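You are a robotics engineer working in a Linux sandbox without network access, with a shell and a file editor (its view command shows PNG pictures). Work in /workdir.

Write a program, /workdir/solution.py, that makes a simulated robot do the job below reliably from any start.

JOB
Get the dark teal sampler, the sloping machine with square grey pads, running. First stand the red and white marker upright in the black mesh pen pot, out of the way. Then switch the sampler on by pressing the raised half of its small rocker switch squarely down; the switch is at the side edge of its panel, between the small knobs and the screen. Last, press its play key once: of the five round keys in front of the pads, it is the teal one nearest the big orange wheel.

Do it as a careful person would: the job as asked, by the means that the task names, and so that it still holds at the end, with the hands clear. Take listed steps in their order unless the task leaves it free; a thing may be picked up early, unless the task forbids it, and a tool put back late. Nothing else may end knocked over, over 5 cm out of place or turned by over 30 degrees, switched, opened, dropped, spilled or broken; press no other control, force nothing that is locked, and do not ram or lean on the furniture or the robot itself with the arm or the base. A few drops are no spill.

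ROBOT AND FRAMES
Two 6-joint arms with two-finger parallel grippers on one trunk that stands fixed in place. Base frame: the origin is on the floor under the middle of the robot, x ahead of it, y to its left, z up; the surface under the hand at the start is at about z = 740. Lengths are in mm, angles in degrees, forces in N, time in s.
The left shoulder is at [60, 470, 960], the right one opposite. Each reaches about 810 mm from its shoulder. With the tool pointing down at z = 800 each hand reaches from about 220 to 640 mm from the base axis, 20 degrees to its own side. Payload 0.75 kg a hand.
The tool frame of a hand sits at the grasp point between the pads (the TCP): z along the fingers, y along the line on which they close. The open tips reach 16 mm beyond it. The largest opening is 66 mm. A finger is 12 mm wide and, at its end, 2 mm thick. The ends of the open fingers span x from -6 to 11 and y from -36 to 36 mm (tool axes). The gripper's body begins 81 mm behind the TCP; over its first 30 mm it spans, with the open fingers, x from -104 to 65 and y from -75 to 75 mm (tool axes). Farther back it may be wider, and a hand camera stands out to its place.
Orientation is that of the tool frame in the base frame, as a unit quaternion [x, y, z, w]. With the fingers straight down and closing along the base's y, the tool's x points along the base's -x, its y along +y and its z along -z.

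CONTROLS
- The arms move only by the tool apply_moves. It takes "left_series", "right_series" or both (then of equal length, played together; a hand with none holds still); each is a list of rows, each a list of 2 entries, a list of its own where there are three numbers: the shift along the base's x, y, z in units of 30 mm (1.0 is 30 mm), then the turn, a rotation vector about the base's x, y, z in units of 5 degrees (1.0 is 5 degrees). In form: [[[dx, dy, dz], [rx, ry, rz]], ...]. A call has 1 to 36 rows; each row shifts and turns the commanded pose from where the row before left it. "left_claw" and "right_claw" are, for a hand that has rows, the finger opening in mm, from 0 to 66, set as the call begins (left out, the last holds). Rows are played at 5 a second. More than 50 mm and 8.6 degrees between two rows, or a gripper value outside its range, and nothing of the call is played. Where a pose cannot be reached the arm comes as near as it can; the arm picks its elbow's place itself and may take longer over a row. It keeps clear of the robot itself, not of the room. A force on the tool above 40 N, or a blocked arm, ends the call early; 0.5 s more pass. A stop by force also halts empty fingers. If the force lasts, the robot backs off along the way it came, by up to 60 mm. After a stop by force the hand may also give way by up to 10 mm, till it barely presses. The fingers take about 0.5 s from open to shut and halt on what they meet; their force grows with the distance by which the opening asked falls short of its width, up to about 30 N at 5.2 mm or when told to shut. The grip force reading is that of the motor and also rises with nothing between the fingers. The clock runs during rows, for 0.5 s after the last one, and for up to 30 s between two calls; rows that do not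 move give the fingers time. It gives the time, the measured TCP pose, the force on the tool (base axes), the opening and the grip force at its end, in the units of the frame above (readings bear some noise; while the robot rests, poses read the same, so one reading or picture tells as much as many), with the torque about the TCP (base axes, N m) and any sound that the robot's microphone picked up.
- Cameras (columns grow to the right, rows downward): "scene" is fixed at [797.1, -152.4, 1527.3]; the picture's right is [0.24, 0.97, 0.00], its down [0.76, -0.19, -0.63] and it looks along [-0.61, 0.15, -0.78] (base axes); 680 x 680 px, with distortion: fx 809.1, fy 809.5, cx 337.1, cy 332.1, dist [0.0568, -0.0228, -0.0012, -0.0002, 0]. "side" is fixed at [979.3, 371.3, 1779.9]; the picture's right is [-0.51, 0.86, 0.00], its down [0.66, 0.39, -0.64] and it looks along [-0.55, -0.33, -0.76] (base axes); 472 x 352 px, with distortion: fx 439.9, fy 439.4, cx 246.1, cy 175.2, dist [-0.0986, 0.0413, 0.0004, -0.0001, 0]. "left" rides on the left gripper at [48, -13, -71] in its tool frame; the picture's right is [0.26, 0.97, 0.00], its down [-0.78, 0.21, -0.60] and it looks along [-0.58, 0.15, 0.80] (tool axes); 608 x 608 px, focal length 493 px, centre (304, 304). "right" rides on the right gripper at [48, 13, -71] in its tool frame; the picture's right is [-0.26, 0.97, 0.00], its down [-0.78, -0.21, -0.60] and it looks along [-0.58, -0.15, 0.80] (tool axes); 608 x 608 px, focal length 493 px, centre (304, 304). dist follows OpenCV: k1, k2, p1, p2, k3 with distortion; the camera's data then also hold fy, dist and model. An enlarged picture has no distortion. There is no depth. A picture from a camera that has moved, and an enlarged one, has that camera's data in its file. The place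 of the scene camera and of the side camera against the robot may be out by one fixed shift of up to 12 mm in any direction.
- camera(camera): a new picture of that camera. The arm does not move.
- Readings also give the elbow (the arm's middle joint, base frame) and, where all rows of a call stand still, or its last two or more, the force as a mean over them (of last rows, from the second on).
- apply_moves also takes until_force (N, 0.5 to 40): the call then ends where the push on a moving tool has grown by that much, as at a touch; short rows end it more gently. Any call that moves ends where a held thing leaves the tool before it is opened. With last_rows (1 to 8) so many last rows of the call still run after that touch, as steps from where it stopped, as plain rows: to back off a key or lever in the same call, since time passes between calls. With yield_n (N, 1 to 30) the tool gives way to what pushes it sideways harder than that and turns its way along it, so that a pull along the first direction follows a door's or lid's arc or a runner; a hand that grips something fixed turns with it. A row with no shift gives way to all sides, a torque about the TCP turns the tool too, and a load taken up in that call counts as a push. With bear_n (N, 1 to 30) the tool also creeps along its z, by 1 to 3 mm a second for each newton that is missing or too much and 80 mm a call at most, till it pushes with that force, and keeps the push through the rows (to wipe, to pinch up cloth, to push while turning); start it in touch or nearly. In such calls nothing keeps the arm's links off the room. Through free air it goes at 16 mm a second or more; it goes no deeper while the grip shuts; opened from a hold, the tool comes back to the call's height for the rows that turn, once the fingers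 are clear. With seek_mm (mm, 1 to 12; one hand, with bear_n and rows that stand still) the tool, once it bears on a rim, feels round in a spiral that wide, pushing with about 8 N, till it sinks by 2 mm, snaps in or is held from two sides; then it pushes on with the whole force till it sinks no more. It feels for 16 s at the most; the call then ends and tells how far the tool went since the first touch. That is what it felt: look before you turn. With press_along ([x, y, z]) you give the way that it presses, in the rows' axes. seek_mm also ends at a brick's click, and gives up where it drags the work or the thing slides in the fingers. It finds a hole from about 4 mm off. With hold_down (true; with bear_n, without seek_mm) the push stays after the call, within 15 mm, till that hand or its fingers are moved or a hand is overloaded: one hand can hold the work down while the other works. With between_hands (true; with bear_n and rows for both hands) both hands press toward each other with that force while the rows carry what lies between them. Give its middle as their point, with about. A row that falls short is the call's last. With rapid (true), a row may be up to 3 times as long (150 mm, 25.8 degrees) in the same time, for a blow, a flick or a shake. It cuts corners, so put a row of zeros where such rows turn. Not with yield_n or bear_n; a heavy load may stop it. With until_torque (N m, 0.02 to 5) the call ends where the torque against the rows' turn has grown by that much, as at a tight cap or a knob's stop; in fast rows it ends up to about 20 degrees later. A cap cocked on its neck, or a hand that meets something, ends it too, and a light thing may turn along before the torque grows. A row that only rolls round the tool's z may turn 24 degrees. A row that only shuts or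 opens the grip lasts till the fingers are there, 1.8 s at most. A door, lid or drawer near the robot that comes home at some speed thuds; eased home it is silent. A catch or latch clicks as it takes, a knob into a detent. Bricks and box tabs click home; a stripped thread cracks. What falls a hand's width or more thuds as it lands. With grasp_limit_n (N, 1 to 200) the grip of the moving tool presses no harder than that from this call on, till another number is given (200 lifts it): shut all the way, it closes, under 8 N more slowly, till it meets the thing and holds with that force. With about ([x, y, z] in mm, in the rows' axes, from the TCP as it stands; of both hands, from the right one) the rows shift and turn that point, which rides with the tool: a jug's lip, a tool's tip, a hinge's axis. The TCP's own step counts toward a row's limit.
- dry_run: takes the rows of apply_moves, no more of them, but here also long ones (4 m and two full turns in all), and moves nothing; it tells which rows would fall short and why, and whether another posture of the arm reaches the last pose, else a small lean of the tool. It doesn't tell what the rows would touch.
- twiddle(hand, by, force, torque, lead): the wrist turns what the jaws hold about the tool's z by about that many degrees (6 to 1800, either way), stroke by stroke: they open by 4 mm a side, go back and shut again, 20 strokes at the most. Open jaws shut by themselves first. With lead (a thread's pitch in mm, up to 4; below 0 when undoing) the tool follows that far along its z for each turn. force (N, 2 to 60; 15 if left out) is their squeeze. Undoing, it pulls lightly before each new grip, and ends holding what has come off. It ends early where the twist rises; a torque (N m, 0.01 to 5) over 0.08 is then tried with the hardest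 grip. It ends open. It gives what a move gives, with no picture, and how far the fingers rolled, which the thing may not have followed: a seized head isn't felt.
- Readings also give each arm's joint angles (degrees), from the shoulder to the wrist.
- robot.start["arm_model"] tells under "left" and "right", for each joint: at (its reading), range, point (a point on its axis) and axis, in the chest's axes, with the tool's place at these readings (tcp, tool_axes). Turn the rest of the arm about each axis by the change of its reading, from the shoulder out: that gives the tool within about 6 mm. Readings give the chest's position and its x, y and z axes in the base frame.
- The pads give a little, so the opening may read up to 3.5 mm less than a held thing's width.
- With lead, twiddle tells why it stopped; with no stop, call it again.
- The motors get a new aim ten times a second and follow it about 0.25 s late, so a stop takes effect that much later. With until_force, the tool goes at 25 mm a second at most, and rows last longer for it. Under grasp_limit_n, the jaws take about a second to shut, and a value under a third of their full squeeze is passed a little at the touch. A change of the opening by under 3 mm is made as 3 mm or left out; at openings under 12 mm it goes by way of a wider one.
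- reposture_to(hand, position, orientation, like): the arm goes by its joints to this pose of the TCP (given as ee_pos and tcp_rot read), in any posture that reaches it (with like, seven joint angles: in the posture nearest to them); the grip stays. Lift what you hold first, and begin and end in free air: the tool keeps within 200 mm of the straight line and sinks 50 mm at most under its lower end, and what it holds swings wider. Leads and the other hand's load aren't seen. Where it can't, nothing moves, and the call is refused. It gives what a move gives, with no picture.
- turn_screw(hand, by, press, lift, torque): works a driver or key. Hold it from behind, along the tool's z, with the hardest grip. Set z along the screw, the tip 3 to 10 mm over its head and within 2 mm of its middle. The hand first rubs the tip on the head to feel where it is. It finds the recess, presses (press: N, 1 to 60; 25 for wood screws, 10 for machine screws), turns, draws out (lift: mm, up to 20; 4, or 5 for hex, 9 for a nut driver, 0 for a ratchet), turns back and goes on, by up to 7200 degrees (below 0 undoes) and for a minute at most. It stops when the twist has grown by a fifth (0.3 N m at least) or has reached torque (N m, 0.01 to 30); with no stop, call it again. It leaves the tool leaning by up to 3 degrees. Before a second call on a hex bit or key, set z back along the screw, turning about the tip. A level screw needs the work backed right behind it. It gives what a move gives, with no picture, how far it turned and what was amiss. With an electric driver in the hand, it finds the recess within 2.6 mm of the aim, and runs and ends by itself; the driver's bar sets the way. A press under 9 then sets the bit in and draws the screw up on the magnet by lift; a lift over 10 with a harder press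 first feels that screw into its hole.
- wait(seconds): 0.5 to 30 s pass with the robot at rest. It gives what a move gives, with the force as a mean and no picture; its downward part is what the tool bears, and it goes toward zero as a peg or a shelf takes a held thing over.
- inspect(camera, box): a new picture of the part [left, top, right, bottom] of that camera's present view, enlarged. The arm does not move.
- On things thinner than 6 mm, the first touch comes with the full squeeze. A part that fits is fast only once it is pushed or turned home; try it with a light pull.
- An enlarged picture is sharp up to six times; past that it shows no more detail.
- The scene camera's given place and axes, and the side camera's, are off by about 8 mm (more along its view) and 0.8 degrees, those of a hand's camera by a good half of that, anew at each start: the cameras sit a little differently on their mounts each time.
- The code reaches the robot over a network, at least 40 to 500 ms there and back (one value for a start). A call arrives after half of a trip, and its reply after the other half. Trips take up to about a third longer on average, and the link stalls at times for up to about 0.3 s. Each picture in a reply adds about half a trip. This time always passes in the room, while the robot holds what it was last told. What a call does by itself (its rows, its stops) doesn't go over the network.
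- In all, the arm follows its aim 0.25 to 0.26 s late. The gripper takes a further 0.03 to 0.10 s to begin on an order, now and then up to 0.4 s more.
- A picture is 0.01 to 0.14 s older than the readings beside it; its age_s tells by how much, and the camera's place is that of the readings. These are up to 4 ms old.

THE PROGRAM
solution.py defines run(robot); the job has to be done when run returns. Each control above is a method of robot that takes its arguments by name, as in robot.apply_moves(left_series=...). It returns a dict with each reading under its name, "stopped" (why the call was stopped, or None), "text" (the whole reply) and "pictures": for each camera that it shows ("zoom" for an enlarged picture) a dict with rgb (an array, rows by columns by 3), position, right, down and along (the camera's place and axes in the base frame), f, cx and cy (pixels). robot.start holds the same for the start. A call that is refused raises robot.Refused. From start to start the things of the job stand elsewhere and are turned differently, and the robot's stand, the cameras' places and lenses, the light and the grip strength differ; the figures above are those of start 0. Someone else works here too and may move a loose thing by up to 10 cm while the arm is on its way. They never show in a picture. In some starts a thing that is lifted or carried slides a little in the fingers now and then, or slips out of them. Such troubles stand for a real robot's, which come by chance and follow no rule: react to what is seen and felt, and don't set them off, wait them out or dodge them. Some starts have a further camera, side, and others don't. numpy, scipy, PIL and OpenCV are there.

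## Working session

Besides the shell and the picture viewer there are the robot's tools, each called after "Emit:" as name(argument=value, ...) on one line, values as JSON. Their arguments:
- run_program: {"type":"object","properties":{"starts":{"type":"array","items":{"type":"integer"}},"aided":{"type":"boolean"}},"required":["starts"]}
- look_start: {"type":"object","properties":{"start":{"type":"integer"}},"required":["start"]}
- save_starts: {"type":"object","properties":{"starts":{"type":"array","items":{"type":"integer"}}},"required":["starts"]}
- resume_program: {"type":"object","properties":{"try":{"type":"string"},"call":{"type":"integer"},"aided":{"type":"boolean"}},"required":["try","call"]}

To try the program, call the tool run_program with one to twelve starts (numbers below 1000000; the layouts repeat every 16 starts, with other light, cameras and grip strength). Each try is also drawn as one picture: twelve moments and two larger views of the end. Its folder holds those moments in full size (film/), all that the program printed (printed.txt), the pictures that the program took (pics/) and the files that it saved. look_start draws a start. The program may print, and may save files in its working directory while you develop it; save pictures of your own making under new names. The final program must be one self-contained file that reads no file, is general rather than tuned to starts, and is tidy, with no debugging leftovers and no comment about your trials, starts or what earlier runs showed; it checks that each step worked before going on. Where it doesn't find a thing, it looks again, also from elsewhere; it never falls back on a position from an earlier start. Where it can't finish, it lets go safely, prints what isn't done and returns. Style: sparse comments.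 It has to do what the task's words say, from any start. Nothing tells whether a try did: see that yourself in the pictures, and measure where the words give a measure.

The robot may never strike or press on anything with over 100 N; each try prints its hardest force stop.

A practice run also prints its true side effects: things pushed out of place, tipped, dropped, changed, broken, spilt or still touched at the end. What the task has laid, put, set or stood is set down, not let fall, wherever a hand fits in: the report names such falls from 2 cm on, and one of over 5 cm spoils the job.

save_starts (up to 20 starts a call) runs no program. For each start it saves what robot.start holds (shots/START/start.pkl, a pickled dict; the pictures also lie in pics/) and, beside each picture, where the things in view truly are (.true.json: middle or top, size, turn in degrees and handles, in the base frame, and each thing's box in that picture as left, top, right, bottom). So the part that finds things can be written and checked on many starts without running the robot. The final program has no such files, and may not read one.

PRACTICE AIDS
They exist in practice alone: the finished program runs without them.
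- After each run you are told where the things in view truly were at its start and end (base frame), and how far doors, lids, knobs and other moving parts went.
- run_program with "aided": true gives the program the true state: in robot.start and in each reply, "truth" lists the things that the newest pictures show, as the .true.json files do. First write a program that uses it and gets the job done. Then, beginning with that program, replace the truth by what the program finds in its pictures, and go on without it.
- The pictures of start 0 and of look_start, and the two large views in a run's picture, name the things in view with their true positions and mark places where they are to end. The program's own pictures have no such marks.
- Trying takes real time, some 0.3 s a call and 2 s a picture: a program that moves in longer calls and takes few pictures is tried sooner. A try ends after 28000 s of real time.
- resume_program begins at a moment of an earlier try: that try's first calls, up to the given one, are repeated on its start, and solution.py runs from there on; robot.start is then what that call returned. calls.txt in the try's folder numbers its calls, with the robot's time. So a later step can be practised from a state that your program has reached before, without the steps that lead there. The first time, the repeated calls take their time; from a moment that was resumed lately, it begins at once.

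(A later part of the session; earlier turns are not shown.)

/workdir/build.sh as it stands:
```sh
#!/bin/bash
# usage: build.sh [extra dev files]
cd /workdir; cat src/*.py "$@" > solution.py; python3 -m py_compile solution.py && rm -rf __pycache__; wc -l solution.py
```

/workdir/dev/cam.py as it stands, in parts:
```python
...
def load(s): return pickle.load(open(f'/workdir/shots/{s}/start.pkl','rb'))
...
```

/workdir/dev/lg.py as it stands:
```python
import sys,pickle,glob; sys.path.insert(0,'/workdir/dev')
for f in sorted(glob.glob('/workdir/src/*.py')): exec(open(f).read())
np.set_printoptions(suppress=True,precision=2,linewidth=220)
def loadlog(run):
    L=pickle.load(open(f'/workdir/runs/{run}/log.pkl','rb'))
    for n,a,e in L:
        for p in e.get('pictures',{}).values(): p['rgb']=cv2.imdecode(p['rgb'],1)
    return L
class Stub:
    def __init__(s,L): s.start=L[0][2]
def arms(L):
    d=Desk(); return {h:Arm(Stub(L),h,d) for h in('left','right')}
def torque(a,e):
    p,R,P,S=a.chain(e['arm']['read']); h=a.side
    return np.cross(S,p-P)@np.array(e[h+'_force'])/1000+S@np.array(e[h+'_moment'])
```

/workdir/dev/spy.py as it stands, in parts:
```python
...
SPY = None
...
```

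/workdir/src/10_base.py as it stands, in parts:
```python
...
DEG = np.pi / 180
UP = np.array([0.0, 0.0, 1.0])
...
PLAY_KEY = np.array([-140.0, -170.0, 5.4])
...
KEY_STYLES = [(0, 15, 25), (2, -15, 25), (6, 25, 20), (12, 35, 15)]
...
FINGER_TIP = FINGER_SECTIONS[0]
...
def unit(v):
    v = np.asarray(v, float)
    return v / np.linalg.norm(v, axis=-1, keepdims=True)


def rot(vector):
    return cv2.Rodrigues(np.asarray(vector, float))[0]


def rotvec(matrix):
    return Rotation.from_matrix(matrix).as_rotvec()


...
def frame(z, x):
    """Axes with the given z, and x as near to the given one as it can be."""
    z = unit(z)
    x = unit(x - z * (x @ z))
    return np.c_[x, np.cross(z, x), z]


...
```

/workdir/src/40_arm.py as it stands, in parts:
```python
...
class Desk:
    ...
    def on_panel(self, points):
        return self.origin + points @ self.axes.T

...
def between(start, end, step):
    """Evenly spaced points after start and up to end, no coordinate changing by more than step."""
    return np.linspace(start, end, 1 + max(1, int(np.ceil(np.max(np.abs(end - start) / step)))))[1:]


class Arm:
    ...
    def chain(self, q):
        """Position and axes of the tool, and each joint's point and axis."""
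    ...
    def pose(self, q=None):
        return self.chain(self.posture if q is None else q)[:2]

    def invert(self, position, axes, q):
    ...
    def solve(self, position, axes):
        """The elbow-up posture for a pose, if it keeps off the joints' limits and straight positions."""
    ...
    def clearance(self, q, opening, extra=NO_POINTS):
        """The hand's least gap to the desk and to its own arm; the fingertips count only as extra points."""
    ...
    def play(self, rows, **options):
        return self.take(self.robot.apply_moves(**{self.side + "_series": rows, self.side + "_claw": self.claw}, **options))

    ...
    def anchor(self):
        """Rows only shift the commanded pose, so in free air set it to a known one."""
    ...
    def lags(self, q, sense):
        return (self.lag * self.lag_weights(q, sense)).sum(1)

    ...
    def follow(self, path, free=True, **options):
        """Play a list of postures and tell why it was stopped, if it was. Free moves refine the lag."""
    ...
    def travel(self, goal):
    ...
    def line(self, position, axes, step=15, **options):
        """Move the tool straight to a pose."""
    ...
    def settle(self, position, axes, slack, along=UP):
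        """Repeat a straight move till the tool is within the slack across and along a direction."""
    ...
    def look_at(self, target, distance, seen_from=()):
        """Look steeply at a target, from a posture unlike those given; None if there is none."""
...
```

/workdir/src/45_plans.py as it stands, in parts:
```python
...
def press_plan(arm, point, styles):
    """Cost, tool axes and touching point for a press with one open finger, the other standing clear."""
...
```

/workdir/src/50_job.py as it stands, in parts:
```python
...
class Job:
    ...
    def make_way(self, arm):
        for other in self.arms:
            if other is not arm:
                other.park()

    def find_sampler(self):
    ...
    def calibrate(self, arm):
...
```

```bash
cd /workdir && for s in 11 13; do echo == $s; grep -v "reply \[\]" runs/023_start$s/notes.txt | sed 's/ band .*//' | cut -c1-200 | awk '/pick plan/{f=1} f' | grep -v "fit left\|fit right\|sightings\|plan"; done
```

```text
== 11
#38 t=93 travel l [64.  34.3 88.  -7.4 65.1 94.8] at [278.3  76.2 819.8] miss [ 1.2 -2.3  2.6]
#39 t=93 MARK 0.95 [319.1 110.2 749. ] ax [-89. -46.  -0.] moved [3.1 3. ] m [325. 118. 749.]/-151 p [398. 262. 789.]/-150
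#40 t=94 line l [281.7  86.3 779.8] miss [ 1.   0.8 -1.3] [ 0.3  0.  -0. ] F [0.3, -3.9, 4.4] op 42.0 
#41 t=94 MARK 0.92 [319.  110.  748.9] ax [-88. -47.  -0.] moved [0.3 0.5] m [325. 118. 749.]/-151 p [398. 262. 789.]/-150
#42 t=96 line l [282.7  89.5 758.1] miss [-0.   0.6  1.4] [-0.1 -0.1 -0. ] F [2.4, -6.7, 9.9] op 41.5 
#43 t=96 MARK 0.90 [318.9 110.2 749. ] ax [-88. -47.  -0.] moved [0.3 0.1] m [325. 118. 749.]/-151 p [398. 262. 789.]/-150
#45 t=100 reply ['stopped in row 6 (left hand): the held thing left the tool; the commanded pose is now the measured one']
#45 t=100 LOST check_hold
#46 t=102 anchor left True aim-read [ -0.1 -16.1  -2.1   0.5  -0.8  -0.8]
#47 t=104 travel l [ 40.7  10.3 107.1  33.2  53.5  84.1] at [321.2 128.8 931.3] miss [-1.3  0.8 -1. ]
#48 t=104 find_marker [312.6 109.5 748.6] m [321. 118. 748.]/-145 p [398. 262. 789.]/-150
#49 t=109 travel l [ 63.9  35.1  86.6  -6.6  66.3 100. ] at [276.7  73.9 819.1] miss [ 0.3 -1.6  1.8]
#50 t=109 MARK 0.97 [314.9 110.6 749.1] ax [-84. -55.   0.] moved [2.6 2.6] m [321. 118. 748.]/-145 p [398. 262. 789.]/-150
#51 t=111 line l [279.9  83.1 779.8] miss [-0.8  0.2 -0.1] [0.1 0.2 0.2] F [0.8, -4.5, 5.0] op 42.0 
#52 t=111 MARK 0.94 [314.6 110.3 749. ] ax [-83. -55.   0.] moved [0.4 0.5] m [321. 118. 748.]/-145 p [398. 262. 789.]/-150
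#53 t=113 line l [280.5  86.3 758.1] miss [-0.3 -0.1  1.4] [ 0.1 -0.1  0.2] F [-1.3, -1.5, 8.6] op 41.7 
#54 t=113 MARK 0.91 [314.5 110.5 748.8] ax [-83. -55.  -0.] moved [0.5 0.5] m [321. 118. 748.]/-145 p [398. 262. 789.]/-150
#56 t=117 line l [280.3  86.1 858.2] miss [ 0.5 -0.9  0.4] [-0.2  0.2  0.1] F [-1.5, 1.3, -9.8] op 17.7 
#57 t=117 MARK 0.91 [314.4 109.  850. ] ax [-83. -56.   1.] moved [0.7 1.7] m [321. 117. 848.]/-145 p [398. 262. 789.]/-150
#57 t=117 HOLD [-107.   -0.   22.   27.   -0.    5.] 17.7
#58 t=124 travel l [ 54.9  25.2  95.9 -58.   98.  -51.8] at [403.3 272.4 976.1] miss [-1.1  1.1  0. ]
#59 t=124 find_pot [413. 263. 740.] 0.72 m [407. 280. 933.]/62 p [398. 262. 789.]/-150
#59 t=124 POTSHIFT [-1.  1.  0.] ['side']
#60 t=124 MARK 0.97 [400.2 270.  934.2] ax [13. 22. 97.] moved [0.6 1.6] m [407. 281. 933.]/62 p [398. 262. 789.]/-150
#60 t=124 HOLD [-107.   -1.   22.   27.   -1.    3.] 17.7
#61 t=126 line l [404.8 271.1 955.7] miss [ 0.8  0.  -0.6] [-0.3  0.1  0. ] F [1.6, -3.8, 4.8] op 17.7 
#62 t=128 line l [404.8 271.1 875.7] miss [-0.3  0.9 -0.8] [-0.1  0.3  0.3] F [2.4, -2.4, 3.7] op 17.7 
#63 t=128 MARK 0.97 [401.6 269.4 832.5] ax [13. 22. 97.] moved [0.2 0.1] m [408. 280. 831.]/61 p [398. 262. 789.]/-150
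#63 t=128 HOLD [-107.   -1.   22.   27.   -1.    4.] 17.7
#64 t=130 line l [404.8 271.1 851.8] miss [ 0.4 -0.3  2.2] [ 0.4  0.1 -0.4] F [-8.6, 11.4, 9.8] op 17.6 
#66 t=134 line l [377.1 223.  894.5] miss [-0.9 -1.2 -0.1] [-0.4  0.1  0.1] F [0.2, 3.3, -8.5] op 41.5 
#67 t=137 travel l [ 45.3  29.7  65.  -17.9 113.2 -35.6] at [ 385.3  220.7 1001. ] miss [-1.1 -0.   2.1]
#68 t=137 find_pot [395.  252.  739.6] 0.70 m [409. 279. 811.]/61 p [399. 261. 789.]/-150
#69 t=142 travel l [  49.5   -0.1  106.7  -30.    64.  -128.5] at [378.8 235.5 999. ] miss [-0.2  0.8 -1.7]
#70 t=142 find_pot [395.  255.  739.6] 0.65 m [409. 279. 811.]/61 p [399. 261. 789.]/-150
#70 t=142 STANDS True m [409. 279. 811.]/61 p [399. 261. 789.]/-150
#72 t=152 travel l [ 42.6  58.1  36.1 -16.9  55.6  71.9] at [597.5  40.6 879. ] miss [ 0.2  0.3 -1.1]
#73 t=153 line l [600.   41.5 850.3] miss [ 0.5 -0.2  1.3] [0.1 0.2 0.2] F [1.3, -2.3, 5.0] op 65.5 
#74 t=154 line l [601.2  42.1 837.3] miss [-0.3  1.1 -1. ] [0.2 0.1 0.1] F [6.4, -6.6, 4.0] op 65.5 
#75 t=156 reply ['heard: click']
#77 t=160 line l [597.3  40.3 880.1] miss [-0.5  0.8  1.4] [-0.3 -0.1 -0. ] F [13.2, -13.2, -4.8] op 65.5 
#77 t=160 CLICKS left 7 1
#78 t=165 travel l [ 45.6  43.6  45.4  -1.4  32.9 161.6] at [ 564.7  -41.3 1032.2] miss [-0.3  1.2 -3. ]
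#79 t=165 GLOW 0.92
#81 t=175 travel l [  5.  -16.5 102.7  -0.   93.9  -0. ] at [ 328.7  447.9 1086.7] miss [-1.3  1.4  1.7]
#82 t=180 travel r [25.4 30.  62.3 25.8 72.7 63.6] at [ 524.5 -158.6 1001.5] miss [-0.5 -0.7 -2.3]
#84 t=185 travel r [ 34.4  20.9  80.9  -0.9  38.2 161.3] at [ 543. -141. 1002.] miss [-0.3 -0.  -3.1]
#86 t=190 travel r [ 13.4  17.6 104.2  81.3  39.   67.7] at [ 543.5 -227.4  971.8] miss [ 2.4 -0.  -0. ]
#89 t=204 travel r [  41.3   38.1   47.6  -25.    78.6 -106.8] at [ 552.1 -146.2 1011.8] miss [-1.2  0.8  3.9]
#91 t=209 travel r [  71.4   33.1   82.9  -32.4   53.4 -127.6] at [311.2   5.8 875.2] miss [ 0.8 -0.1  2.1]
#92 t=209 fingers right 54
#94 t=220 travel r [ 23.2  39.9  66.4  24.8  68.3 -42.7] at [ 535.4 -181.2  885.5] miss [0.9 0.5 0.2]
#95 t=221 line r [ 537.2 -180.4  855.5] miss [ 1.  -0.1 -0.1] [-0.3 -0.2 -0.1] F [3.3, 2.1, 5.6] op 66.0 
#96 t=222 line r [ 538.4 -179.9  842.5] miss [-0.3 -0.7  0.4] [-0.3 -0.   0.1] F [4.3, 2.1, 5.3] op 66.0 
#97 t=224 reply ['heard: click, click']
#99 t=227 line r [ 534.5 -181.7  885.3] miss [ 1.  -0.4 -0.6] [-0.5 -0.   0.1] F [1.7, 0.3, -8.4] op 66.0 
#99 t=227 CLICKS right 5.5 2
#100 t=233 travel r [  5.  -16.5 102.7  -0.   93.9  -0. ] at [ 331.9 -448.1 1084.6] miss [ 1.9 -1.6 -0.4]
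== 13
#24 t=67 travel l [ 66.1  30.3  96.7 -16.   46.2  66.1] at [286.2  57.5 813.3] miss [-0.7  0.6 -1.5]
#25 t=67 MARK 0.96 [346.2  48.6 748.3] ax [ 98. -17.   0.] moved [3.4 3.9] m [351.  47. 749.]/-10 p [411. 141. 789.]/76
#26 t=70 line l [299.   56.8 777.9] miss [ 1.3 -0.6  0.6] [ 0.2 -0.   0.2] F [-5.4, 11.6, 5.1] op 41.9 
#27 t=70 MARK 0.96 [345.9  48.4 748.9] ax [ 98. -18.   0.] moved [0.8 0.7] m [351.  47. 749.]/-10 p [411. 141. 789.]/76
#28 t=72 line l [303.9  55.8 756.5] miss [ 0.9 -0.1  1.4] [ 0.  -0.   0.2] F [-5.4, 10.1, 6.3] op 42.2 
#29 t=72 MARK 0.97 [345.9  48.2 749.3] ax [ 98. -18.   0.] moved [0.6 0.4] m [351.  47. 749.]/-10 p [411. 141. 789.]/76
#31 t=77 reply ['stopped in row 6 (left hand): the held thing left the tool; the commanded pose is now the measured one']
#31 t=77 LOST check_hold
#32 t=78 anchor left True aim-read [  0.6 -14.9  -1.2  -2.1  -3.9   2.3]
#33 t=83 travel l [44.4 21.4 90.7 31.  57.1 89.6] at [348.9  66.4 930.2] miss [-0.3  0.6 -0.9]
#34 t=83 find_marker [340.3  45.3 747.6] m [348.  45. 749.]/-9 p [411. 141. 789.]/76
#35 t=90 travel l [ 66.6  30.4  96.4 -16.1  46.6  67.3] at [283.5  54.5 814.9] miss [-0.5 -0.4  0.1]
#36 t=90 MARK 0.96 [343.3  46.7 748.1] ax [ 99. -16.   0.] moved [3.2 3.6] m [348.  45. 749.]/-9 p [411. 141. 789.]/76
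#37 t=92 line l [296.   54.6 777.9] miss [-1.   0.9  0.2] [ 0.5 -0.1 -0. ] F [-5.8, 12.3, 5.2] op 41.9 
#38 t=92 MARK 0.96 [343.1  46.4 748.7] ax [ 99. -17.   0.] moved [0.7 0.8] m [348.  45. 749.]/-9 p [411. 141. 789.]/76
#39 t=94 line l [301.1  53.6 756.5] miss [-0.2  0.7  1.5] [ 0.3 -0.1 -0. ] F [-7.5, 13.4, 7.2] op 41.9 
#40 t=94 MARK 0.97 [342.5  46.5 749.5] ax [ 99. -17.  -0.] moved [1.2 0.8] m [348.  45. 749.]/-9 p [411. 141. 789.]/76
#42 t=100 line l [302.3  51.4 857.9] miss [-0.5  0.9  0.3] [-0.2  0.4  0.4] F [-0.5, 1.0, -8.2] op 15.5 
#43 t=100 MARK 0.97 [343.   45.7 850.2] ax [ 99. -15.  -0.] moved [2.3 1.7] m [348.  44. 850.]/-9 p [411. 141. 789.]/76
#43 t=100 HOLD [  27.   -0.    2. -104.    1.   35.] 15.5
#44 t=107 travel l [ 60.8  43.7  60.2 -55.2 110.1 -63.1] at [413.8 152.9 975.2] miss [-0.1 -0.1 -0.9]
#45 t=107 find_pot [430. 161. 740.] 0.71 m [417. 154. 933.]/-119 p [411. 141. 789.]/76
#45 t=107 POTSHIFT [-3. -1.  0.] ['scene']
#46 t=107 MARK 0.98 [413.5 151.7 932.7] ax [-10. -18. -98.] moved [0.5 0.8] m [418. 154. 933.]/-118 p [411. 141. 789.]/76
#46 t=107 HOLD [  27.   -0.    1. -104.    0.   35.] 15.5
#47 t=110 line l [414.6 153.  955.9] miss [-0.3 -0.7 -2.3] [-0.1  0.3 -0.1] F [-0.8, -0.3, 3.7] op 15.5 
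#48 t=112 line l [414.6 153.  875.9] miss [-0.2 -0.1 -0.8] [-0.3  0.2  0.3] F [-0.9, 0.1, 4.2] op 15.5 
#49 t=112 MARK 0.98 [414.  152.3 831.1] ax [-10. -16. -98.] moved [1.1 2.2] m [418. 154. 831.]/-120 p [411. 141. 789.]/76
#49 t=112 HOLD [  26.   -0.    1. -104.    1.   37.] 15.5
#50 t=114 line l [414.6 153.  853.2] miss [-0.2  0.4  2.1] [-0.   0.   0.2] F [-3.1, 2.9, 6.1] op 15.5 
#52 t=118 line l [387.8 106.2 899.5] miss [-0.4 -1.2  0.9] [-0.  -0.1 -0.1] F [-9.4, 23.4, 1.9] op 41.5 
#53 t=122 travel l [  52.1   29.8   61.3  -21.8   92.2 -111.7] at [ 418.9  129.6 1003.4] miss [-0.2  0.3  3.1]
#54 t=122 find_pot [404.  141.  738.6] 0.71 m [421. 159. 811.]/-120 p [411. 141. 789.]/76
#55 t=128 travel l [  62.    -2.9  119.1  -51.1   44.3 -101.9] at [343.6 165.4 986.9] miss [-1.4  0.5 -1.5]
#56 t=128 find_pot [407.  140.  738.6] 0.68 m [421. 159. 811.]/-120 p [411. 141. 789.]/76
#56 t=128 STANDS True m [421. 159. 811.]/-120 p [411. 141. 789.]/76
#58 t=140 travel l [  5.  -16.5 102.7  -0.   93.9  -0.1] at [ 329.   447.6 1085.8] miss [-1.   1.2  0.8]
#59 t=146 travel r [ 20.4  41.4  40.9  25.2  82.5 106.5] at [ 585.5 -185.5 1011.7] miss [ 1.5  0.1 -0.4]
#61 t=151 travel r [ 31.   15.1  89.7  -1.1  35.2 161.7] at [ 534.9 -186.8 1001.8] miss [-0.9 -0.3 -2.9]
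#63 t=156 travel r [17.8 15.5 92.9 43.8 45.5 75.2] at [ 527.4 -217.5  998.7] miss [-0.4 -0.7  2.3]
#66 t=168 travel r [  38.2   30.8   60.1  -25.6   74.  -104.2] at [ 548.5 -192.  1006.5] miss [-0.7 -0.7 -1.9]
#68 t=173 travel r [  71.4   33.3   82.6  -32.3   53.5 -127.7] at [311.9   7.6 873.8] miss [0.8 0.9 0.7]
#69 t=173 fingers right 54
#70 t=181 travel r [ 45.1  59.1  35.  -17.3  50.4   3.6] at [588.   -4.8 883.2] miss [-0.5 -1.2 -2.1]
#71 t=183 line r [591.3  -2.3 855.4] miss [-0.4 -2.  -2. ] [-0.5  0.5 -0.2] F [-10.7, -9.9, 3.6] op 66.0 
#72 t=184 line r [592.5  -1.8 842.5] miss [ 0.1 -1.6 -2. ] [-0.6  0.3 -0.1] F [-13.3, -13.0, 4.1] op 66.0 
#73 t=185 reply ['stopped in row 2 (right hand): the force on the tool passed its limit at 40 N (the readings are from after the stop); the commande']
#73 t=185 line r [592.5  -1.8 842.5] miss [ 0.7 -1.   0.6] [-0.2  0.1 -0.1] F [-8.0, -9.4, -1.1] op 66.0 stopped in row 2 (right hand): the force on the tool passed its limit at 40 N (the readings are
#76 t=192 line r [588.6  -3.6 885.3] miss [-0.3  1.1  9. ] [-0.  -0.2  0.2] F [4.6, 3.6, -7.5] op 66.0 
#76 t=192 CLICKS right 7 0
#77 t=193 anchor right True aim-read [ -0.2 -23.1  -7.   -0.1   4.4   0.5]
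#78 t=200 travel r [15.4 25.6 65.3 34.5 58.3 90.6] at [ 599.  -222.8 1059.1] miss [-0.5 -0.7  0.9]
#79 t=200 GLOW 0.12
#80 t=205 travel r [ 27.4  28.6  56.2  -0.8  55.2 161.3] at [ 614.1 -185.1 1073.9] miss [-0.3  0.6  4.8]
#81 t=205 GLOW -0.05
#82 t=213 travel r [ 45.1  59.1  35.  -17.3  50.4   3.6] at [588.4  -4.1 886.1] miss [-0.1 -0.5  0.9]
#83 t=215 line r [591.3  -2.3 855.4] miss [-0.2  0.7 -1.7] [0.  0.2 0.2] F [-10.7, -12.0, 3.2] op 66.0 
#84 t=216 line r [592.5  -1.8 842.5] miss [-1.   0.6 -0.3] [0.3 0.1 0.3] F [-6.0, -5.6, 4.8] op 66.0 
#85 t=219 reply ['heard: click']
#87 t=222 line r [588.6  -3.6 885.3] miss [-0.3 -0.4 -1.9] [ 0.1 -0.   0.1] F [5.2, 5.0, -7.0] op 66.0 
#87 t=222 CLICKS right 9 1
#89 t=232 travel r [15.4 25.6 65.3 34.5 58.3 90.6] at [ 598.1 -224.2 1054.2] miss [-1.4 -2.2 -4. ]
#90 t=232 GLOW 0.95
#91 t=239 travel r [ 18.8  35.3  74.8  25.9  65.2 -45. ] at [ 534.7 -226.7  885.9] miss [ 1.7 -1.2  0.1]
#92 t=240 line r [ 535.7 -224.3  855.9] miss [-0.5 -0.5 -0.2] [-0.1 -0.   0.3] F [5.8, 0.4, 4.7] op 66.0 
#93 t=242 line r [ 536.9 -223.7  843. ] miss [-0.3 -0.4 -0.1] [-0.1 -0.   0.3] F [3.8, 0.1, 4.9] op 66.0 
#94 t=244 reply ['heard: click']
#96 t=248 line r [ 533.  -225.6  885.8] miss [1.4 0.4 0.8] [-0.2 -0.2  0.3] F [-2.9, -0.8, -9.2] op 66.0 
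#96 t=248 CLICKS right 5.5 1
#97 t=253 travel r [  5.  -16.5 102.7  -0.   93.9  -0.1] at [ 332.  -447.2 1085.4] miss [ 2.  -0.6  0.4]
```

```bash
cd /workdir && cat > /tmp/k.py <<'E'
import sys; sys.path.insert(0,'/workdir/dev')
from lg import *
L=loadlog('023_start11')
for i in range(93,100):
    n,a,e=L[i]
    print(i,n,'truth' in e,[t for t in e.get('truth',[]) if 'play' in t['name']], e.get('right_ee_pos'), [l for l in e['text'].split('\n') if 'heard' in l])
print(L[96][2]['text'])
print(np.array(L[96][1]['right_series']).reshape(-1,6)*[30,30,30,5,5,5]); print(np.array(L[97][1]['right_series']).reshape(-1,6)*[30,30,30,5,5,5])
E
python3 /tmp/k.py; sed -n '/^def run/,$p' runs/017_start0/solution.py | tail -60
```

```text
93 apply_moves True [{'name': 'sampler play key', 'centre': [564.0, -196.0, 807.0], 'handles': [[564.0, -196.0, 809.0]], 'moves': 'slides', 'axis': [0.09, 0.04, -1.0], 'now': -0.0, 'shut_open': [0.0, 2.0]}] [536.6, -182.2, 885.9] []
94 apply_moves True [{'name': 'sampler play key', 'centre': [564.0, -196.0, 807.0], 'handles': [[564.0, -196.0, 809.0]], 'moves': 'slides', 'axis': [0.09, 0.04, -1.0], 'now': -0.0, 'shut_open': [0.0, 2.0]}] [539.5, -181.6, 855.7] []
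95 apply_moves True [{'name': 'sampler play key', 'centre': [564.0, -196.0, 807.0], 'handles': [[564.0, -196.0, 809.0]], 'moves': 'slides', 'axis': [0.09, 0.04, -1.0], 'now': -0.0, 'shut_open': [0.0, 2.0]}] [539.4, -181.6, 843.2] []
96 apply_moves True [{'name': 'sampler play key', 'centre': [564.0, -196.0, 805.0], 'handles': [[564.0, -196.0, 807.0]], 'moves': 'slides', 'axis': [0.09, 0.04, -1.0], 'now': 2.0, 'shut_open': [0.0, 2.0]}] [540.4, -181.4, 834.5] ['heard: click, click']
97 apply_moves True [{'name': 'sampler play key', 'centre': [564.0, -196.0, 807.0], 'handles': [[564.0, -196.0, 809.0]], 'moves': 'slides', 'axis': [0.09, 0.04, -1.0], 'now': -0.0, 'shut_open': [0.0, 2.0]}] [539.6, -181.7, 848.8] []
98 apply_moves True [{'name': 'sampler play key', 'centre': [564.0, -196.0, 807.0], 'handles': [[564.0, -196.0, 809.0]], 'moves': 'slides', 'axis': [0.09, 0.04, -1.0], 'now': -0.0, 'shut_open': [0.0, 2.0]}] [536.7, -183.0, 885.1] []
99 apply_moves True [{'name': 'sampler play key', 'centre': [564.0, -196.0, 807.0], 'handles': [[564.0, -196.0, 809.0]], 'moves': 'slides', 'axis': [0.09, 0.04, -1.0], 'now': -0.0, 'shut_open': [0.0, 2.0]}] [331.9, -446.7, 1084.1] []
clock: 224.1
left_ee_pos: [330.6, 459.5, 1082.5]
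left_tcp_rot: [0.038, 0.999, 0.03, -0.001]
left_force: [-2.9, -0.4, -2.4]
left_moment: [0.02, -0.17, -0.05]
left_opening: 65.5
left_grip_force: 0.0
left_joint angles: [4.8, -16.5, 0.0, 103.2, -3.5, 93.6, 0.2]
left_elbow: [32.0, 472.1, 1265.0]
right_ee_pos: [540.4, -181.4, 834.5]
right_tcp_rot: [-0.494, 0.843, 0.196, 0.088]
right_force: [-8.3, -4.2, 11.6]
right_moment: [-0.38, 0.24, 0.01]
right_opening: 65.4
right_grip_force: 0.1
right_joint angles: [22.8, 44.8, 0.0, 67.8, 26.9, 62.7, -49.6]
right_elbow: [294.0, -372.1, 1131.0]
right joints allow a turn about the tool's z of: [220.0, -120.0]
chest position: [-0.2, 0.0, 960.0]
chest axes: [[1.0, 0.0, 0.0002], [0.0, 1.0, 0.0], [-0.0002, 0.0, 1.0]]
heard: click, click
[[-0.08 -0.35 -2.2  -0.19  0.02  0.05]
 [ 0.22  0.1  -2.14 -0.   -0.   -0.01]
 [ 0.21  0.1  -2.14 -0.   -0.   -0.01]
 [ 0.21  0.1  -2.14 -0.   -0.   -0.01]
 [ 0.21  0.1  -2.14 -0.   -0.   -0.  ]
 [ 0.21  0.1  -2.14 -0.   -0.   -0.  ]
 [ 0.    0.    0.    0.    0.    0.  ]]
[[ 1.1   0.28  5.14 -0.12 -0.41  0.22]
 [ 3.54  1.05 27.52  0.78 -2.06 -0.23]
 [-0.23 -0.27  4.25 -0.02 -0.01 -0.12]
 [-0.14 -0.08  4.49  0.04 -0.09  0.01]
 [-0.01 -0.03  4.66  0.05 -0.12  0.01]
 [ 0.    0.    0.    0.    0.    0.  ]]
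    def _keep(s, name, args, d):
        e = dict(d)
        if 'pictures' in e:
            e['pictures'] = {c: dict(p, rgb=cv2.imencode('.png', np.asarray(p['rgb']))[1]) for c, p in e['pictures'].items()}
        s.log.append((name, args, e))
        if 'clock' in d: s.clock = d['clock']
        if 'left_ee_pos' in d: s.last = d
        if 'truth' in d: s.truth = d['truth']
    def __getattr__(s, name):
        f = getattr(s._r, name)
        def g(**args):
            d = f(**args); s._keep(name, args, d)
            if name == 'apply_moves':
                extra = [l for l in d['text'].split('\n') if not l.startswith(('left', 'right', 'chest', 'clock'))]
                if extra: say('reply', [x[:130] for x in extra])
            return d
        return g
    def save(s): _pickle.dump(s.log, open('log.pkl', 'wb'))
SPY = None
NOTES = []
def say(*a):
    NOTES.append(' '.join(str(x) for x in ('#%d' % len(SPY.log), 't=%.0f' % SPY.clock) + a))
    if getattr(SPY, 'echo', False): print(NOTES[-1])
def wrap(cls, name, after):
    f = getattr(cls, name)
    def g(self, *a, **k):
        r = f(self, *a, **k); after(self, r, *a, **k); return r
    setattr(cls, name, g)
def _refit(j, r):
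    for a in j.arms:
        if a.sightings:
            m = a.misfits(a.errors, j.desk.origin, j.desk.yaw); n = 6 * len(a.sightings)
            say('fit', a.side, len(a.sightings), 'dq', a.errors[:6] / DEG, 'mnt', a.errors[6:9] / DEG, a.errors[9:], 'org', j.desk.origin, '%.1f' % (j.desk.yaw / DEG),
                'res', np.abs(m[-n:]).reshape(-1, 6).max(1), 'fing %.2f' % (np.sqrt((m[12:-n] ** 2).mean()) if a.finger_marks else -1))
wrap(Job, 'refit', _refit)
wrap(Job, 'sight_panel', lambda j, r, a, v: r or say('NO PANEL', a.side))
wrap(Arm, 'mark_fingers', lambda a, r, v: say('fingers', a.side, a.finger_marks and len(a.finger_marks[0])))
wrap(Arm, 'line', lambda a, r, p, R, *x, **k: say('line', a.side[0], p, 'miss', a.pose()[0] - p, rotvec(a.pose()[1] @ R.T) / DEG, 'F', SPY.last[a.side + '_force'], 'op', a.opening, r or ''))
wrap(Arm, 'travel', lambda a, r, q, *x, **k: say('travel', a.side[0], q / DEG, 'at', a.pose()[0], 'miss', a.pose()[0] - a.pose(q)[0], 'band', (a.lag[:, 1] / DEG * 10).round(), 'bias', (a.lag[:, 0] / DEG * 10).round()))
wrap(Arm, 'anchor', lambda a, r: say('anchor', a.side, a.anchored, 'aim-read', (a.aim - a.read) / DEG * 10))
def _pp(j, r, p, arms):
    a, R, op, tip = r; z = R[:, 2] @ j.desk.axes; SPY.tip = a, tip, j.desk
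    say('press plan', a.side, 'tilt %.0f az %.0f' % (np.arccos(-z[2]) / DEG, np.arctan2(z[1], z[0]) / DEG), op, tip)
wrap(Job, 'press_plan', _pp)
def _fol(a, r, path, *x, **k):
    SPY.log[-1][2]['arm'] = dict(side=a.side, aim=a.aim.copy(), read=a.read.copy(), sense=a.sense.copy(), stopped=r, free=k.get('free', True))
wrap(Arm, 'follow', _fol)
_run = run
def run(robot):
    global SPY
    SPY = robot if isinstance(robot, Spy) else Spy(robot)
    t0 = _time.process_time()
    try:
        _run(SPY)
    except Exception:
        print(_tb.format_exc()); say(_tb.format_exc())
    finally:
        print('calls', len(SPY.log), 'pics', sum(n in ('camera', 'inspect') for n, a, e in SPY.log), 'cpu %.0f' % (_time.process_time() - t0))
        if not getattr(SPY, 'echo', False):
            SPY.save(); open('notes.txt', 'w').write('\n'.join(NOTES) + '\n')
```

```bash
cd /workdir && awk '/^def run/{c++} c==1' runs/017_start0/solution.py | head -60; cat runs/016_start0/printed.txt | tail -5; ls runs/016_start0/pics | tail -12
```

```text
def run(robot):
    job = Job(robot)
    job.find_sampler()
    arm = job.arms[1]
    job.use(arm)
    desk = job.desk; n = desk.axes[:, 2]; target = desk.on_panel(PLAY_KEY)
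    out = unit((target - arm.shoulder) * [1, 1, 0])
    def stroke(mode, speed, h0, h1, axes, at):
        hs = between(np.array([h0]), np.array([h1]), speed)[:, 0]
        arm.clicks = 0
        if mode == 'line':
            st = arm.follow([arm.invert(at(h), axes, arm.posture) for h in hs], free=False)
        else:
            q = arm.posture; p, _, P, S = arm.chain(q); lever = np.cross(S[1], p - P[1]) @ n
            band = (arm.aim - arm.read)[1] - arm.lags(q, np.full(6, np.sign((h1 - h0) / lever)))[1]
            if h1 > h0: hs = between(np.array([h0]), np.array([h1 - band * lever]), speed)[:, 0]
            aims = [arm.aim] + [arm.aim + np.eye(6)[1] * (h - h0) / lever for h in hs]
            aims.append(aims[-1])
            poses = [arm.pose(a) for a in aims]
            rows = [[((b - a) / 30).tolist(), (rotvec(B @ A.T) / (5 * DEG)).tolist()] for (a, A), (b, B) in zip(poses, poses[1:])]
            st = arm.play(rows); arm.aim = aims[-1]; arm.sense[1] = np.sign((h1 - h0) / lever)
        if st: arm.anchored = False
        return '%d%s' % (arm.clicks, '!' if st else '')
    for tilt, finger in ((0, 0), (20, 0), (15, 1)):
        axes = frame(rot(np.cross(out, UP) * tilt * DEG) @ -n, -out)
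        tip = FINGER_TIP.mean(0) * [1, finger, 1] + [0, finger * WIDE / 2, 0]
        tip += np.clip(-n @ axes / 0.4, -1, 1) * [4.8, 1.1 if finger else 2.2, 0]
        at = lambda h: desk.on_panel(PLAY_KEY + h * UP) - axes @ tip
        arm.claw = WIDE * finger
        arm.travel(arm.solve(at(50), axes))
        for mode, v in (('line', 1.0), ('line', 4), ('sh', 1.5), ('sh', 5), ('line', 13)):
            res = []
            for rep in range(3):
                if not arm.anchored: arm.anchor()
                arm.line(at(22), axes); arm.settle(at(5), axes, (2, 2.5), n)
                h = (arm.pose()[0] - at(0)) @ n; p0 = arm.pose()[0]
                d = stroke(mode, v, h, -7, axes, at); p1 = arm.pose()[0]
                u = stroke(mode, v if v < 10 else 40, (p1 - at(0)) @ n, 6 if v < 10 else 30, axes, at); p2 = arm.pose()[0]
                arm.clicks = 0; arm.line(at(35), axes)
                res.append('%s+%s+%d' % (d, u, arm.clicks)); say('press', tilt, finger, mode, v, res[-1], *[(p - at(0)) @ desk.axes for p in (p0, p1, p2)])
            print(tilt, finger, mode, v, res)
        arm.line(at(50), axes)


import pickle as _pickle, time as _time, traceback as _tb
np.set_printoptions(suppress=True, precision=1, linewidth=200)
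class Spy:
    echo = False
    def __init__(s, robot):
        s._r = robot; s.start = robot.start; s.Refused = robot.Refused; s.log = []; s.clock = 0; s.last = robot.start
        s._keep('start', {}, robot.start)
    def _keep(s, name, args, d):
        e = dict(d)
        if 'pictures' in e:
            e['pictures'] = {c: dict(p, rgb=cv2.imencode('.png', np.asarray(p['rgb']))[1]) for c, p in e['pictures'].items()}
        s.log.append((name, args, e))
        if 'clock' in d: s.clock = d['clock']
        if 'left_ee_pos' in d: s.last = d
        if 'truth' in d: s.truth = d['truth']
    def __getattr__(s, name):
press 150.6 [533.6, -229.6, 823.9] [-2.8, -2.1, 6.5] ['heard: click']
press 164.8 [516.8, -193.8, 824.0] [-2.1, -2.0, 5.4] ['heard: click']
lift 167.3 [507.1, -199.9, 847.5] [-1.5, -1.6, -8.5] ['heard: click, click']
press 178.8 [516.5, -193.4, 823.4] [-4.4, -3.9, 5.2] ['heard: click']
lift 181.3 [506.4, -199.9, 847.6] [-2.5, -1.7, -8.1] ['heard: click, click']
073_left.json
073_left.png
089_left.json
089_left.png
105_left.json
105_left.png
121_left.json
121_left.png
136_left.json
136_left.png
```

```bash
cd /workdir && cat > dev/k1.py <<'E'


def run(robot):
    job = Job(robot)
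    job.find_sampler()
    arm = job.arms[1]
    job.make_way(arm); job.calibrate(arm)
    desk = job.desk; n = desk.axes[:, 2]
    def now(name='play'):
        return [t['now'] for t in SPY.truth if name + ' key' in t['name']]
    for name, key, styles in (('play', PLAY_KEY, KEY_STYLES[:1]), ('play', PLAY_KEY, [(0, 0, 0)]), ('stop', PLAY_KEY - [0, 40, 0], [(0, 0, 0)])):
        _, axes, tip = press_plan(arm, key, styles)
        if axes is None:
            out = unit((desk.on_panel(key) - arm.shoulder) * [1, 1, 0]); axes = frame(-n, -out); tip = FINGER_TIP.mean(0) * [1, 0, 1]; arm.claw = 0.0
        arm.look_at(desk.on_panel(key), 250) if arm.claw else None
        touch = desk.on_panel(key) - axes @ tip
        arm.travel(arm.solve(touch + 50 * n, axes))
        arm.settle(touch + 20 * n, axes, (2.5, 5), n); arm.settle(touch + 5 * n, axes, (1.6, 2.5), n)
        at, turned = arm.pose(); above = (at - touch) @ n; o = []
        def step(h, sense):
            q = arm.invert(at + (h - above) * n, turned, arm.posture)
            q2 = arm.invert(at + (h - above - 1) * n, turned, arm.posture)
            aim = q - arm.errors[:6] + arm.lags(q, arm.sense) + sense * np.eye(6)[1]
            (p, a), (p2, a2) = arm.pose(arm.aim), arm.pose(aim)
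            arm.clicks = 0
            arm.play([[((p2 - p) / 30).tolist(), (rotvec(a2 @ a.T) / (5 * DEG)).tolist()], [[0, 0, 0], [0, 0, 0]]]); arm.aim = aim
            o.append('%.1f:%.1f/%s%s' % (h, (arm.pose()[0] - touch) @ n, now(name), '*' * arm.clicks))
        for h in np.arange(min(above, 3), -7, -0.5): step(h, 0)
        print(name, 'down', *o); o = []
        for h in np.arange(-5, 34, 1.0):
            step(h, 0)
            if now(name) == [0] and (arm.pose()[0] - touch) @ n > 2: break
        print(name, 'up', *o)
        arm.line(touch + 50 * n, axes, free=False)
E
./build.sh dev/k1.py dev/spy.py
```

```text
1358 solution.py
```

Emit:
run_program(starts=[11], aided=true)

```text
start 11: the program ran to its end; ended at 239 s after 177 calls; force stops 0; side effects: sampler stop was pressed out of turn; picture: runs/024_start11/film.png
truly, at the start (base frame, mm): marker pen middle [325.0, 118.0, 749.0], turned -151.0 degrees; pen pot top [398.0, 262.0, 744.0], turned -150.0 degrees; sampler power switch middle [618.0, 17.0, 822.0], turned to -12.0 degrees (shut -12.0, open 12.0); sampler play key middle [564.0, -196.0, 807.0], slid to -0.0 (shut 0.0, open 2.0); sampler tempo wheel middle [514.0, -50.0, 814.0], turned to 90.0 degrees (shut 0.0, open 270.0); sampler bar key middle [516.0, -96.0, 806.0], slid to -0.0 (shut 0.0, open 2.0); sampler step key middle [525.0, -116.0, 806.0], slid to -0.0 (shut 0.0, open 2.0); pen pot middle [398.0, 262.0, 789.0], turned -150.0 degrees; sampler loop key middle [540.0, -85.0, 808.0], slid to -0.0 (shut 0.0, open 2.0); sampler tap key middle [535.0, -135.0, 806.0], slid to -0.0 (shut 0.0, open 2.0); sampler song key middle [549.0, -105.0, 808.0], slid to -0.0 (shut 0.0, open 2.0); sampler record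 gain knob middle [563.0, -8.0, 823.0], turned to 135.0 degrees (shut 0.0, open 270.0); sampler undo key middle [544.0, -155.0, 806.0], slid to -0.0 (shut 0.0, open 2.0); sampler trim key middle [558.0, -125.0, 808.0], slid to -0.0 (shut 0.0, open 2.0); sampler volume knob middle [579.0, -42.0, 823.0], turned to 135.0 degrees (shut 0.0, open 270.0); sampler load key middle [567.0, -144.0, 808.0], slid to -0.0 (shut 0.0, open 2.0)
truly, at the end (base frame, mm): marker pen middle [325.0, 118.0, 749.0], turned -151.0 degrees; pen pot top [398.0, 262.0, 744.0], turned -150.0 degrees; sampler power switch middle [618.0, 17.0, 822.0], turned to -12.0 degrees (shut -12.0, open 12.0); sampler play key middle [564.0, -196.0, 807.0], slid to -0.0 (shut 0.0, open 2.0); sampler stop key middle [581.0, -232.0, 807.0], slid to -0.0 (shut 0.0, open 2.0); sampler record key middle [598.0, -268.0, 807.0], slid to -0.0 (shut 0.0, open 2.0); sampler pad two middle [626.0, -211.0, 812.0], slid to -0.0 (shut 0.0, open 2.0); sampler undo key middle [544.0, -155.0, 806.0], slid to -0.0 (shut 0.0, open 2.0); sampler save key middle [614.0, -305.0, 807.0], slid to -0.0 (shut 0.0, open 2.0); sampler pad one middle [609.0, -175.0, 812.0], slid to -0.0 (shut 0.0, open 2.0); sampler pad three middle [643.0, -247.0, 812.0], slid to -0.0 (shut 0.0, open 2.0); sampler load key middle [567.0, -144.0, 808.0], slid to -0.0 (shut 0.0, open 2.0); sampler tap key middle [535.0, -135.0, 806.0], slid to -0.0 (shut 0.0, open 2.0); sampler pad four middle [659.0, -284.0, 812.0], slid to -0.0 (shut 0.0, open 2.0); sampler trim key middle [558.0, -125.0, 808.0], slid to -0.0 (shut 0.0, open 2.0); sampler erase key middle [631.0, -341.0, 807.0], slid to -0.0 (shut 0.0, open 2.0)
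truly, parts that move: sampler power switch turns from -12 (shut) to 12 (open) degrees: -12 at the start, -12 to -12 on the way, -12 at the end; sampler play key slides from 0 (shut) to 2 (open) mm: -0 at the start, -0 to 2 on the way, -0 at the end; sampler tempo wheel turns from 0 (shut) to 270 (open) degrees: 90 at the start, 90 to 90 on the way, 90 at the end; sampler bar key slides from 0 (shut) to 2 (open) mm: -0 at the start, -0 to -0 on the way, -0 at the end; sampler step key slides from 0 (shut) to 2 (open) mm: -0 at the start, -0 to -0 on the way, -0 at the end; sampler loop key slides from 0 (shut) to 2 (open) mm: -0 at the start, -0 to -0 on the way, -0 at the end; sampler tap key slides from 0 (shut) to 2 (open) mm: -0 at the start, -0 to -0 on the way, -0 at the end; sampler song key slides from 0 (shut) to 2 (open) mm: -0 at the start, -0 to -0 on the way, -0 at the end
play down 3.0:2.3/[-0.0] 2.5:1.8/[-0.0] 2.0:1.4/[0.0] 1.5:0.8/[0.3] 1.0:0.6/[0.5] 0.5:0.4/[0.7] 0.0:-0.1/[1.2] -0.5:-0.4/[1.4]* -1.0:-0.6/[1.6] -1.5:-0.9/[1.9] -2.0:-1.1/[2.0] -2.5:-1.2/[2.0] -3.0:-1.5/[2.0] -3.5:-1.5/[2.0] -4.0:-1.4/[2.0] -4.5:-1.4/[2.0] -5.0:-1.5/[2.0] -5.5:-1.5/[2.0] -6.0:-1.5/[2.0] -6.5:-1.5/[2.0]
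play up -5.0:-1.5/[2.0] -4.0:-1.5/[2.0] -3.0:-1.5/[2.0] -2.0:-1.4/[2.0] -1.0:-1.3/[2.0] 0.0:-1.3/[2.0] 1.0:-1.2/[2.0] 2.0:-1.2/[2.0] 3.0:-1.1/[2.0] 4.0:-0.9/[2.0] 5.0:-0.9/[2.0] 6.0:-0.8/[2.0] 7.0:-0.8/[1.9] 8.0:-0.7/[1.8] 9.0:-0.7/[1.8] 10.0:-0.6/[1.7] 11.0:-0.3/[1.6]* 12.0:-0.2/[1.5] 13.0:-0.0/[1.4] 14.0:0.2/[1.3] 15.0:0.3/[1.2] 16.0:0.4/[1.1] 17.0:0.4/[1.0] 18.0:0.6/[0.7] 19.0:0.8/[0.5] 20.0:1.1/[0.2] 21.0:1.4/[-0.0] 22.0:1.7/[-0.0] 23.0:2.1/[-0.0]
play down 3.0:3.4/[-0.0] 2.5:3.1/[-0.0] 2.0:2.5/[-0.0] 1.5:2.0/[-0.0] 1.0:0.8/[0.2] 0.5:0.3/[0.7] 0.0:0.1/[1.0] -0.5:-0.2/[1.2]* -1.0:-0.6/[1.5] -1.5:-0.8/[1.7] -2.0:-1.1/[2.0] -2.5:-1.3/[2.0] -3.0:-1.5/[2.0] -3.5:-1.5/[2.0] -4.0:-1.5/[2.0] -4.5:-1.5/[2.0] -5.0:-1.5/[2.0] -5.5:-1.5/[2.0] -6.0:-1.6/[2.0] -6.5:-1.6/[2.0]
play up -5.0:-1.6/[2.0] -4.0:-1.6/[2.0] -3.0:-1.5/[2.0] -2.0:-1.5/[2.0] -1.0:-1.4/[2.0] 0.0:-1.4/[2.0] 1.0:-1.3/[2.0] 2.0:-1.1/[2.0] 3.0:-1.0/[2.0] 4.0:-1.0/[2.0] 5.0:-0.9/[2.0] 6.0:-0.8/[1.9] 7.0:-0.6/[2.0] 8.0:-0.5/[1.8] 9.0:-0.4/[1.7] 10.0:-0.2/[1.6]* 11.0:-0.0/[1.5] 12.0:0.1/[1.4] 13.0:0.2/[1.3] 14.0:0.3/[1.2] 15.0:0.4/[1.1] 16.0:0.7/[1.1] 17.0:1.0/[0.9] 18.0:1.1/[0.7] 19.0:1.5/[0.5] 20.0:1.7/[0.2] 21.0:1.8/[0.1] 22.0:2.2/[-0.0]
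stop down 3.0:3.1/[-0.0] 2.5:2.7/[-0.0] 2.0:1.0/[-0.0] 1.5:0.7/[0.1] 1.0:0.5/[0.3] 0.5:0.5/[0.5] 0.0:0.3/[0.8] -0.5:0.1/[0.9] -1.0:-0.3/[1.2] -1.5:-0.6/[1.5]* -2.0:-0.8/[1.7] -2.5:-1.3/[2.0] -3.0:-1.3/[2.0] -3.5:-1.4/[2.0] -4.0:-1.4/[2.0] -4.5:-1.4/[2.0] -5.0:-1.4/[2.0] -5.5:-1.5/[2.0] -6.0:-1.7/[2.0] -6.5:-1.7/[2.0]
stop up -5.0:-1.8/[2.0] -4.0:-1.7/[2.0] -3.0:-1.6/[2.0] -2.0:-1.6/[2.0] -1.0:-1.6/[2.0] 0.0:-1.5/[2.0] 1.0:-1.5/[2.0] 2.0:-1.4/[2.0] 3.0:-1.4/[2.0] 4.0:-0.8/[2.0] 5.0:-0.9/[2.0] 6.0:-0.8/[2.0] 7.0:-0.7/[1.9] 8.0:-0.6/[1.9] 9.0:-0.6/[1.9]*** 10.0:-0.3/[1.7] 11.0:-0.2/[1.6] 12.0:-0.1/[1.5] 13.0:0.1/[1.5] 14.0:0.1/[1.4] 15.0:0.4/[1.3] 16.0:0.6/[1.2]**** 17.0:0.8/[1.0] 18.0:1.1/[0.8] 19.0:1.3/[0.6] 20.0:1.5/[0.4] 21.0:1.8/[0.1] 22.0:2.2/[-0.0]
calls 178 pics 8 cpu 3
```

```bash
cd /workdir && cat > dev/k2.py <<'E'


def run(robot):
    import json
    job = Job(robot)
    job.find_sampler()
    arm = job.arms[1]
    job.make_way(arm); job.calibrate(arm)
    desk = job.desk; n = desk.axes[:, 2]; target = desk.on_panel(PLAY_KEY)
    rng = np.random.default_rng(int(abs(robot.start['left_ee_pos'][0]) * 10))
    out = unit((target - arm.shoulder) * [1, 1, 0]); res = []
    def play_aims(aims):
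        aims = [arm.aim] + list(aims); aims.append(aims[-1])
        poses = [arm.pose(a) for a in aims]
        rows = [[((b - a) / 30).tolist(), (rotvec(B @ A.T) / (5 * DEG)).tolist()] for (a, A), (b, B) in zip(poses, poses[1:])]
        st = arm.play(rows); arm.aim = aims[-1]
        if st: arm.anchored = False
        return st
    for tilt, lean, opening in STYLES:
        finger = 1
        axes = frame(rot(np.cross(out, UP) * tilt * DEG) @ -n, -out) @ rot([-lean * DEG, 0, 0])
        finger = -1
        tip = (FINGER_TIP.mean(0) + [0, opening / 2, 0]) * [1, finger if opening else 0, 1] + np.clip(-n @ axes / 0.25, -1, 1) * [4.8, 1.1 if opening else 2.2, 0]
        touch = target - axes @ tip
        q = arm.solve(touch + 50 * n, axes)
        if q is None or arm.solve(touch, axes) is None or arm.clearance(arm.solve(touch, axes), opening) < 2: continue
        arm.claw = float(opening); arm.travel(q)
        for rep in range(REPS):
            if not arm.anchored: arm.anchor()
            arm.line(touch + 7 * n, axes)
            at, turned = arm.pose(); above = (at - touch) @ n
            if above < 2.5 or np.linalg.norm(np.cross(at - touch, n)) > 4:
                arm.line(touch + 25 * n, axes); continue
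            dv, depth = DOWN[rng.integers(len(DOWN))]; um, uv = UPS[rng.integers(len(UPS))]
            arm.clicks = 0
            st = arm.follow([arm.invert(at + (h - above) * n, turned, arm.posture) for h in between(above, -depth, dv)], free=False)
            d, now, F = arm.clicks, [t['now'] for t in SPY.truth if 'play key' in t['name']], SPY.last['right_force']; arm.clicks = 0
            low = (arm.pose()[0] - touch) @ n
            if um == 'line':
                st2 = arm.follow([arm.invert(at + (h - above) * n, turned, arm.posture) for h in between(low, 8, uv)], free=False)
            else:
                j = dict(sh=1, el=2, wr=4)[um]
                p, _, P, S = arm.chain(arm.posture); lever = np.cross(S[j], p + turned @ tip - P[j]) @ n
                sense = arm.sense.copy(); sense[j] = np.sign(lever)
                total = 8 + (arm.lags(arm.posture, sense) - (arm.aim - arm.read))[j] * lever
                st2 = play_aims([arm.aim + np.eye(6)[j] * h / lever for h in between(0, total, uv)]); arm.sense = sense
            u = arm.clicks; arm.clicks = 0
            arm.line(touch + 22 * n, axes)
            res.append(dict(style=(tilt, lean, opening), down=(dv, depth), up=(um, uv), d=d, u=u, x=arm.clicks, now=now, F=F, low=low, st=bool(st), st2=bool(st2), off=((at - touch) @ desk.axes).tolist()))
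        arm.line(touch + 50 * n, axes)
    json.dump(res, open('res.json', 'w'))


STYLES = [(15, 25, 66), (15, 25, 0), (30, 30, 66), (30, 30, 0), (35, 0, 0), (0, 30, 66)]
DOWN = [(1.2, 5), (2.5, 5), (6, 5), (14, 5)]
UPS = [('line', 2), ('line', 5), ('sh', 3), ('sh', 10), ('sh', 35)]
REPS = 14
E
cat > dev/ka.py <<'E'
import sys,json,glob,collections,numpy as np
R=[dict(r,run=f.split('/')[-2]) for p in sys.argv[1:] for f in sorted(glob.glob(f'/workdir/runs/{p}*/res.json')) for r in json.load(open(f))]
def table(rows,cols,ev,ok=lambda r:True):
    C=sorted({str(r[cols]) for r in R})
    print(' '*18,*[c.ljust(14) for c in C],'all')
    for k in sorted({str(r[rows]) for r in R})+['all']:
        o=[]
        for c in C+['all']:
            S=[r for r in R if k in('all',str(r[rows])) and c in('all',str(r[cols])) and ok(r)]
            o.append(('%d/%d'%(sum(map(ev,S)),len(S))).ljust(14))
        print(k.ljust(18),*o)
print('DOWN doubles'); table('style','down',lambda r:r['d']>1,lambda r:r['d']>0)
print('UP extra'); table('style','up',lambda r:r['u']+r['x']>0,lambda r:r['d']>0)
table('run','style',lambda r:r['d']+r['u']+r['x']>1,lambda r:r['d']>0)
print('no click',sum(r['d']==0 for r in R),'stops',sum(r['st'] for r in R),sum(r['st2'] for r in R),len(R))
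E
./build.sh dev/k2.py dev/spy.py
```

```text
1381 solution.py
```

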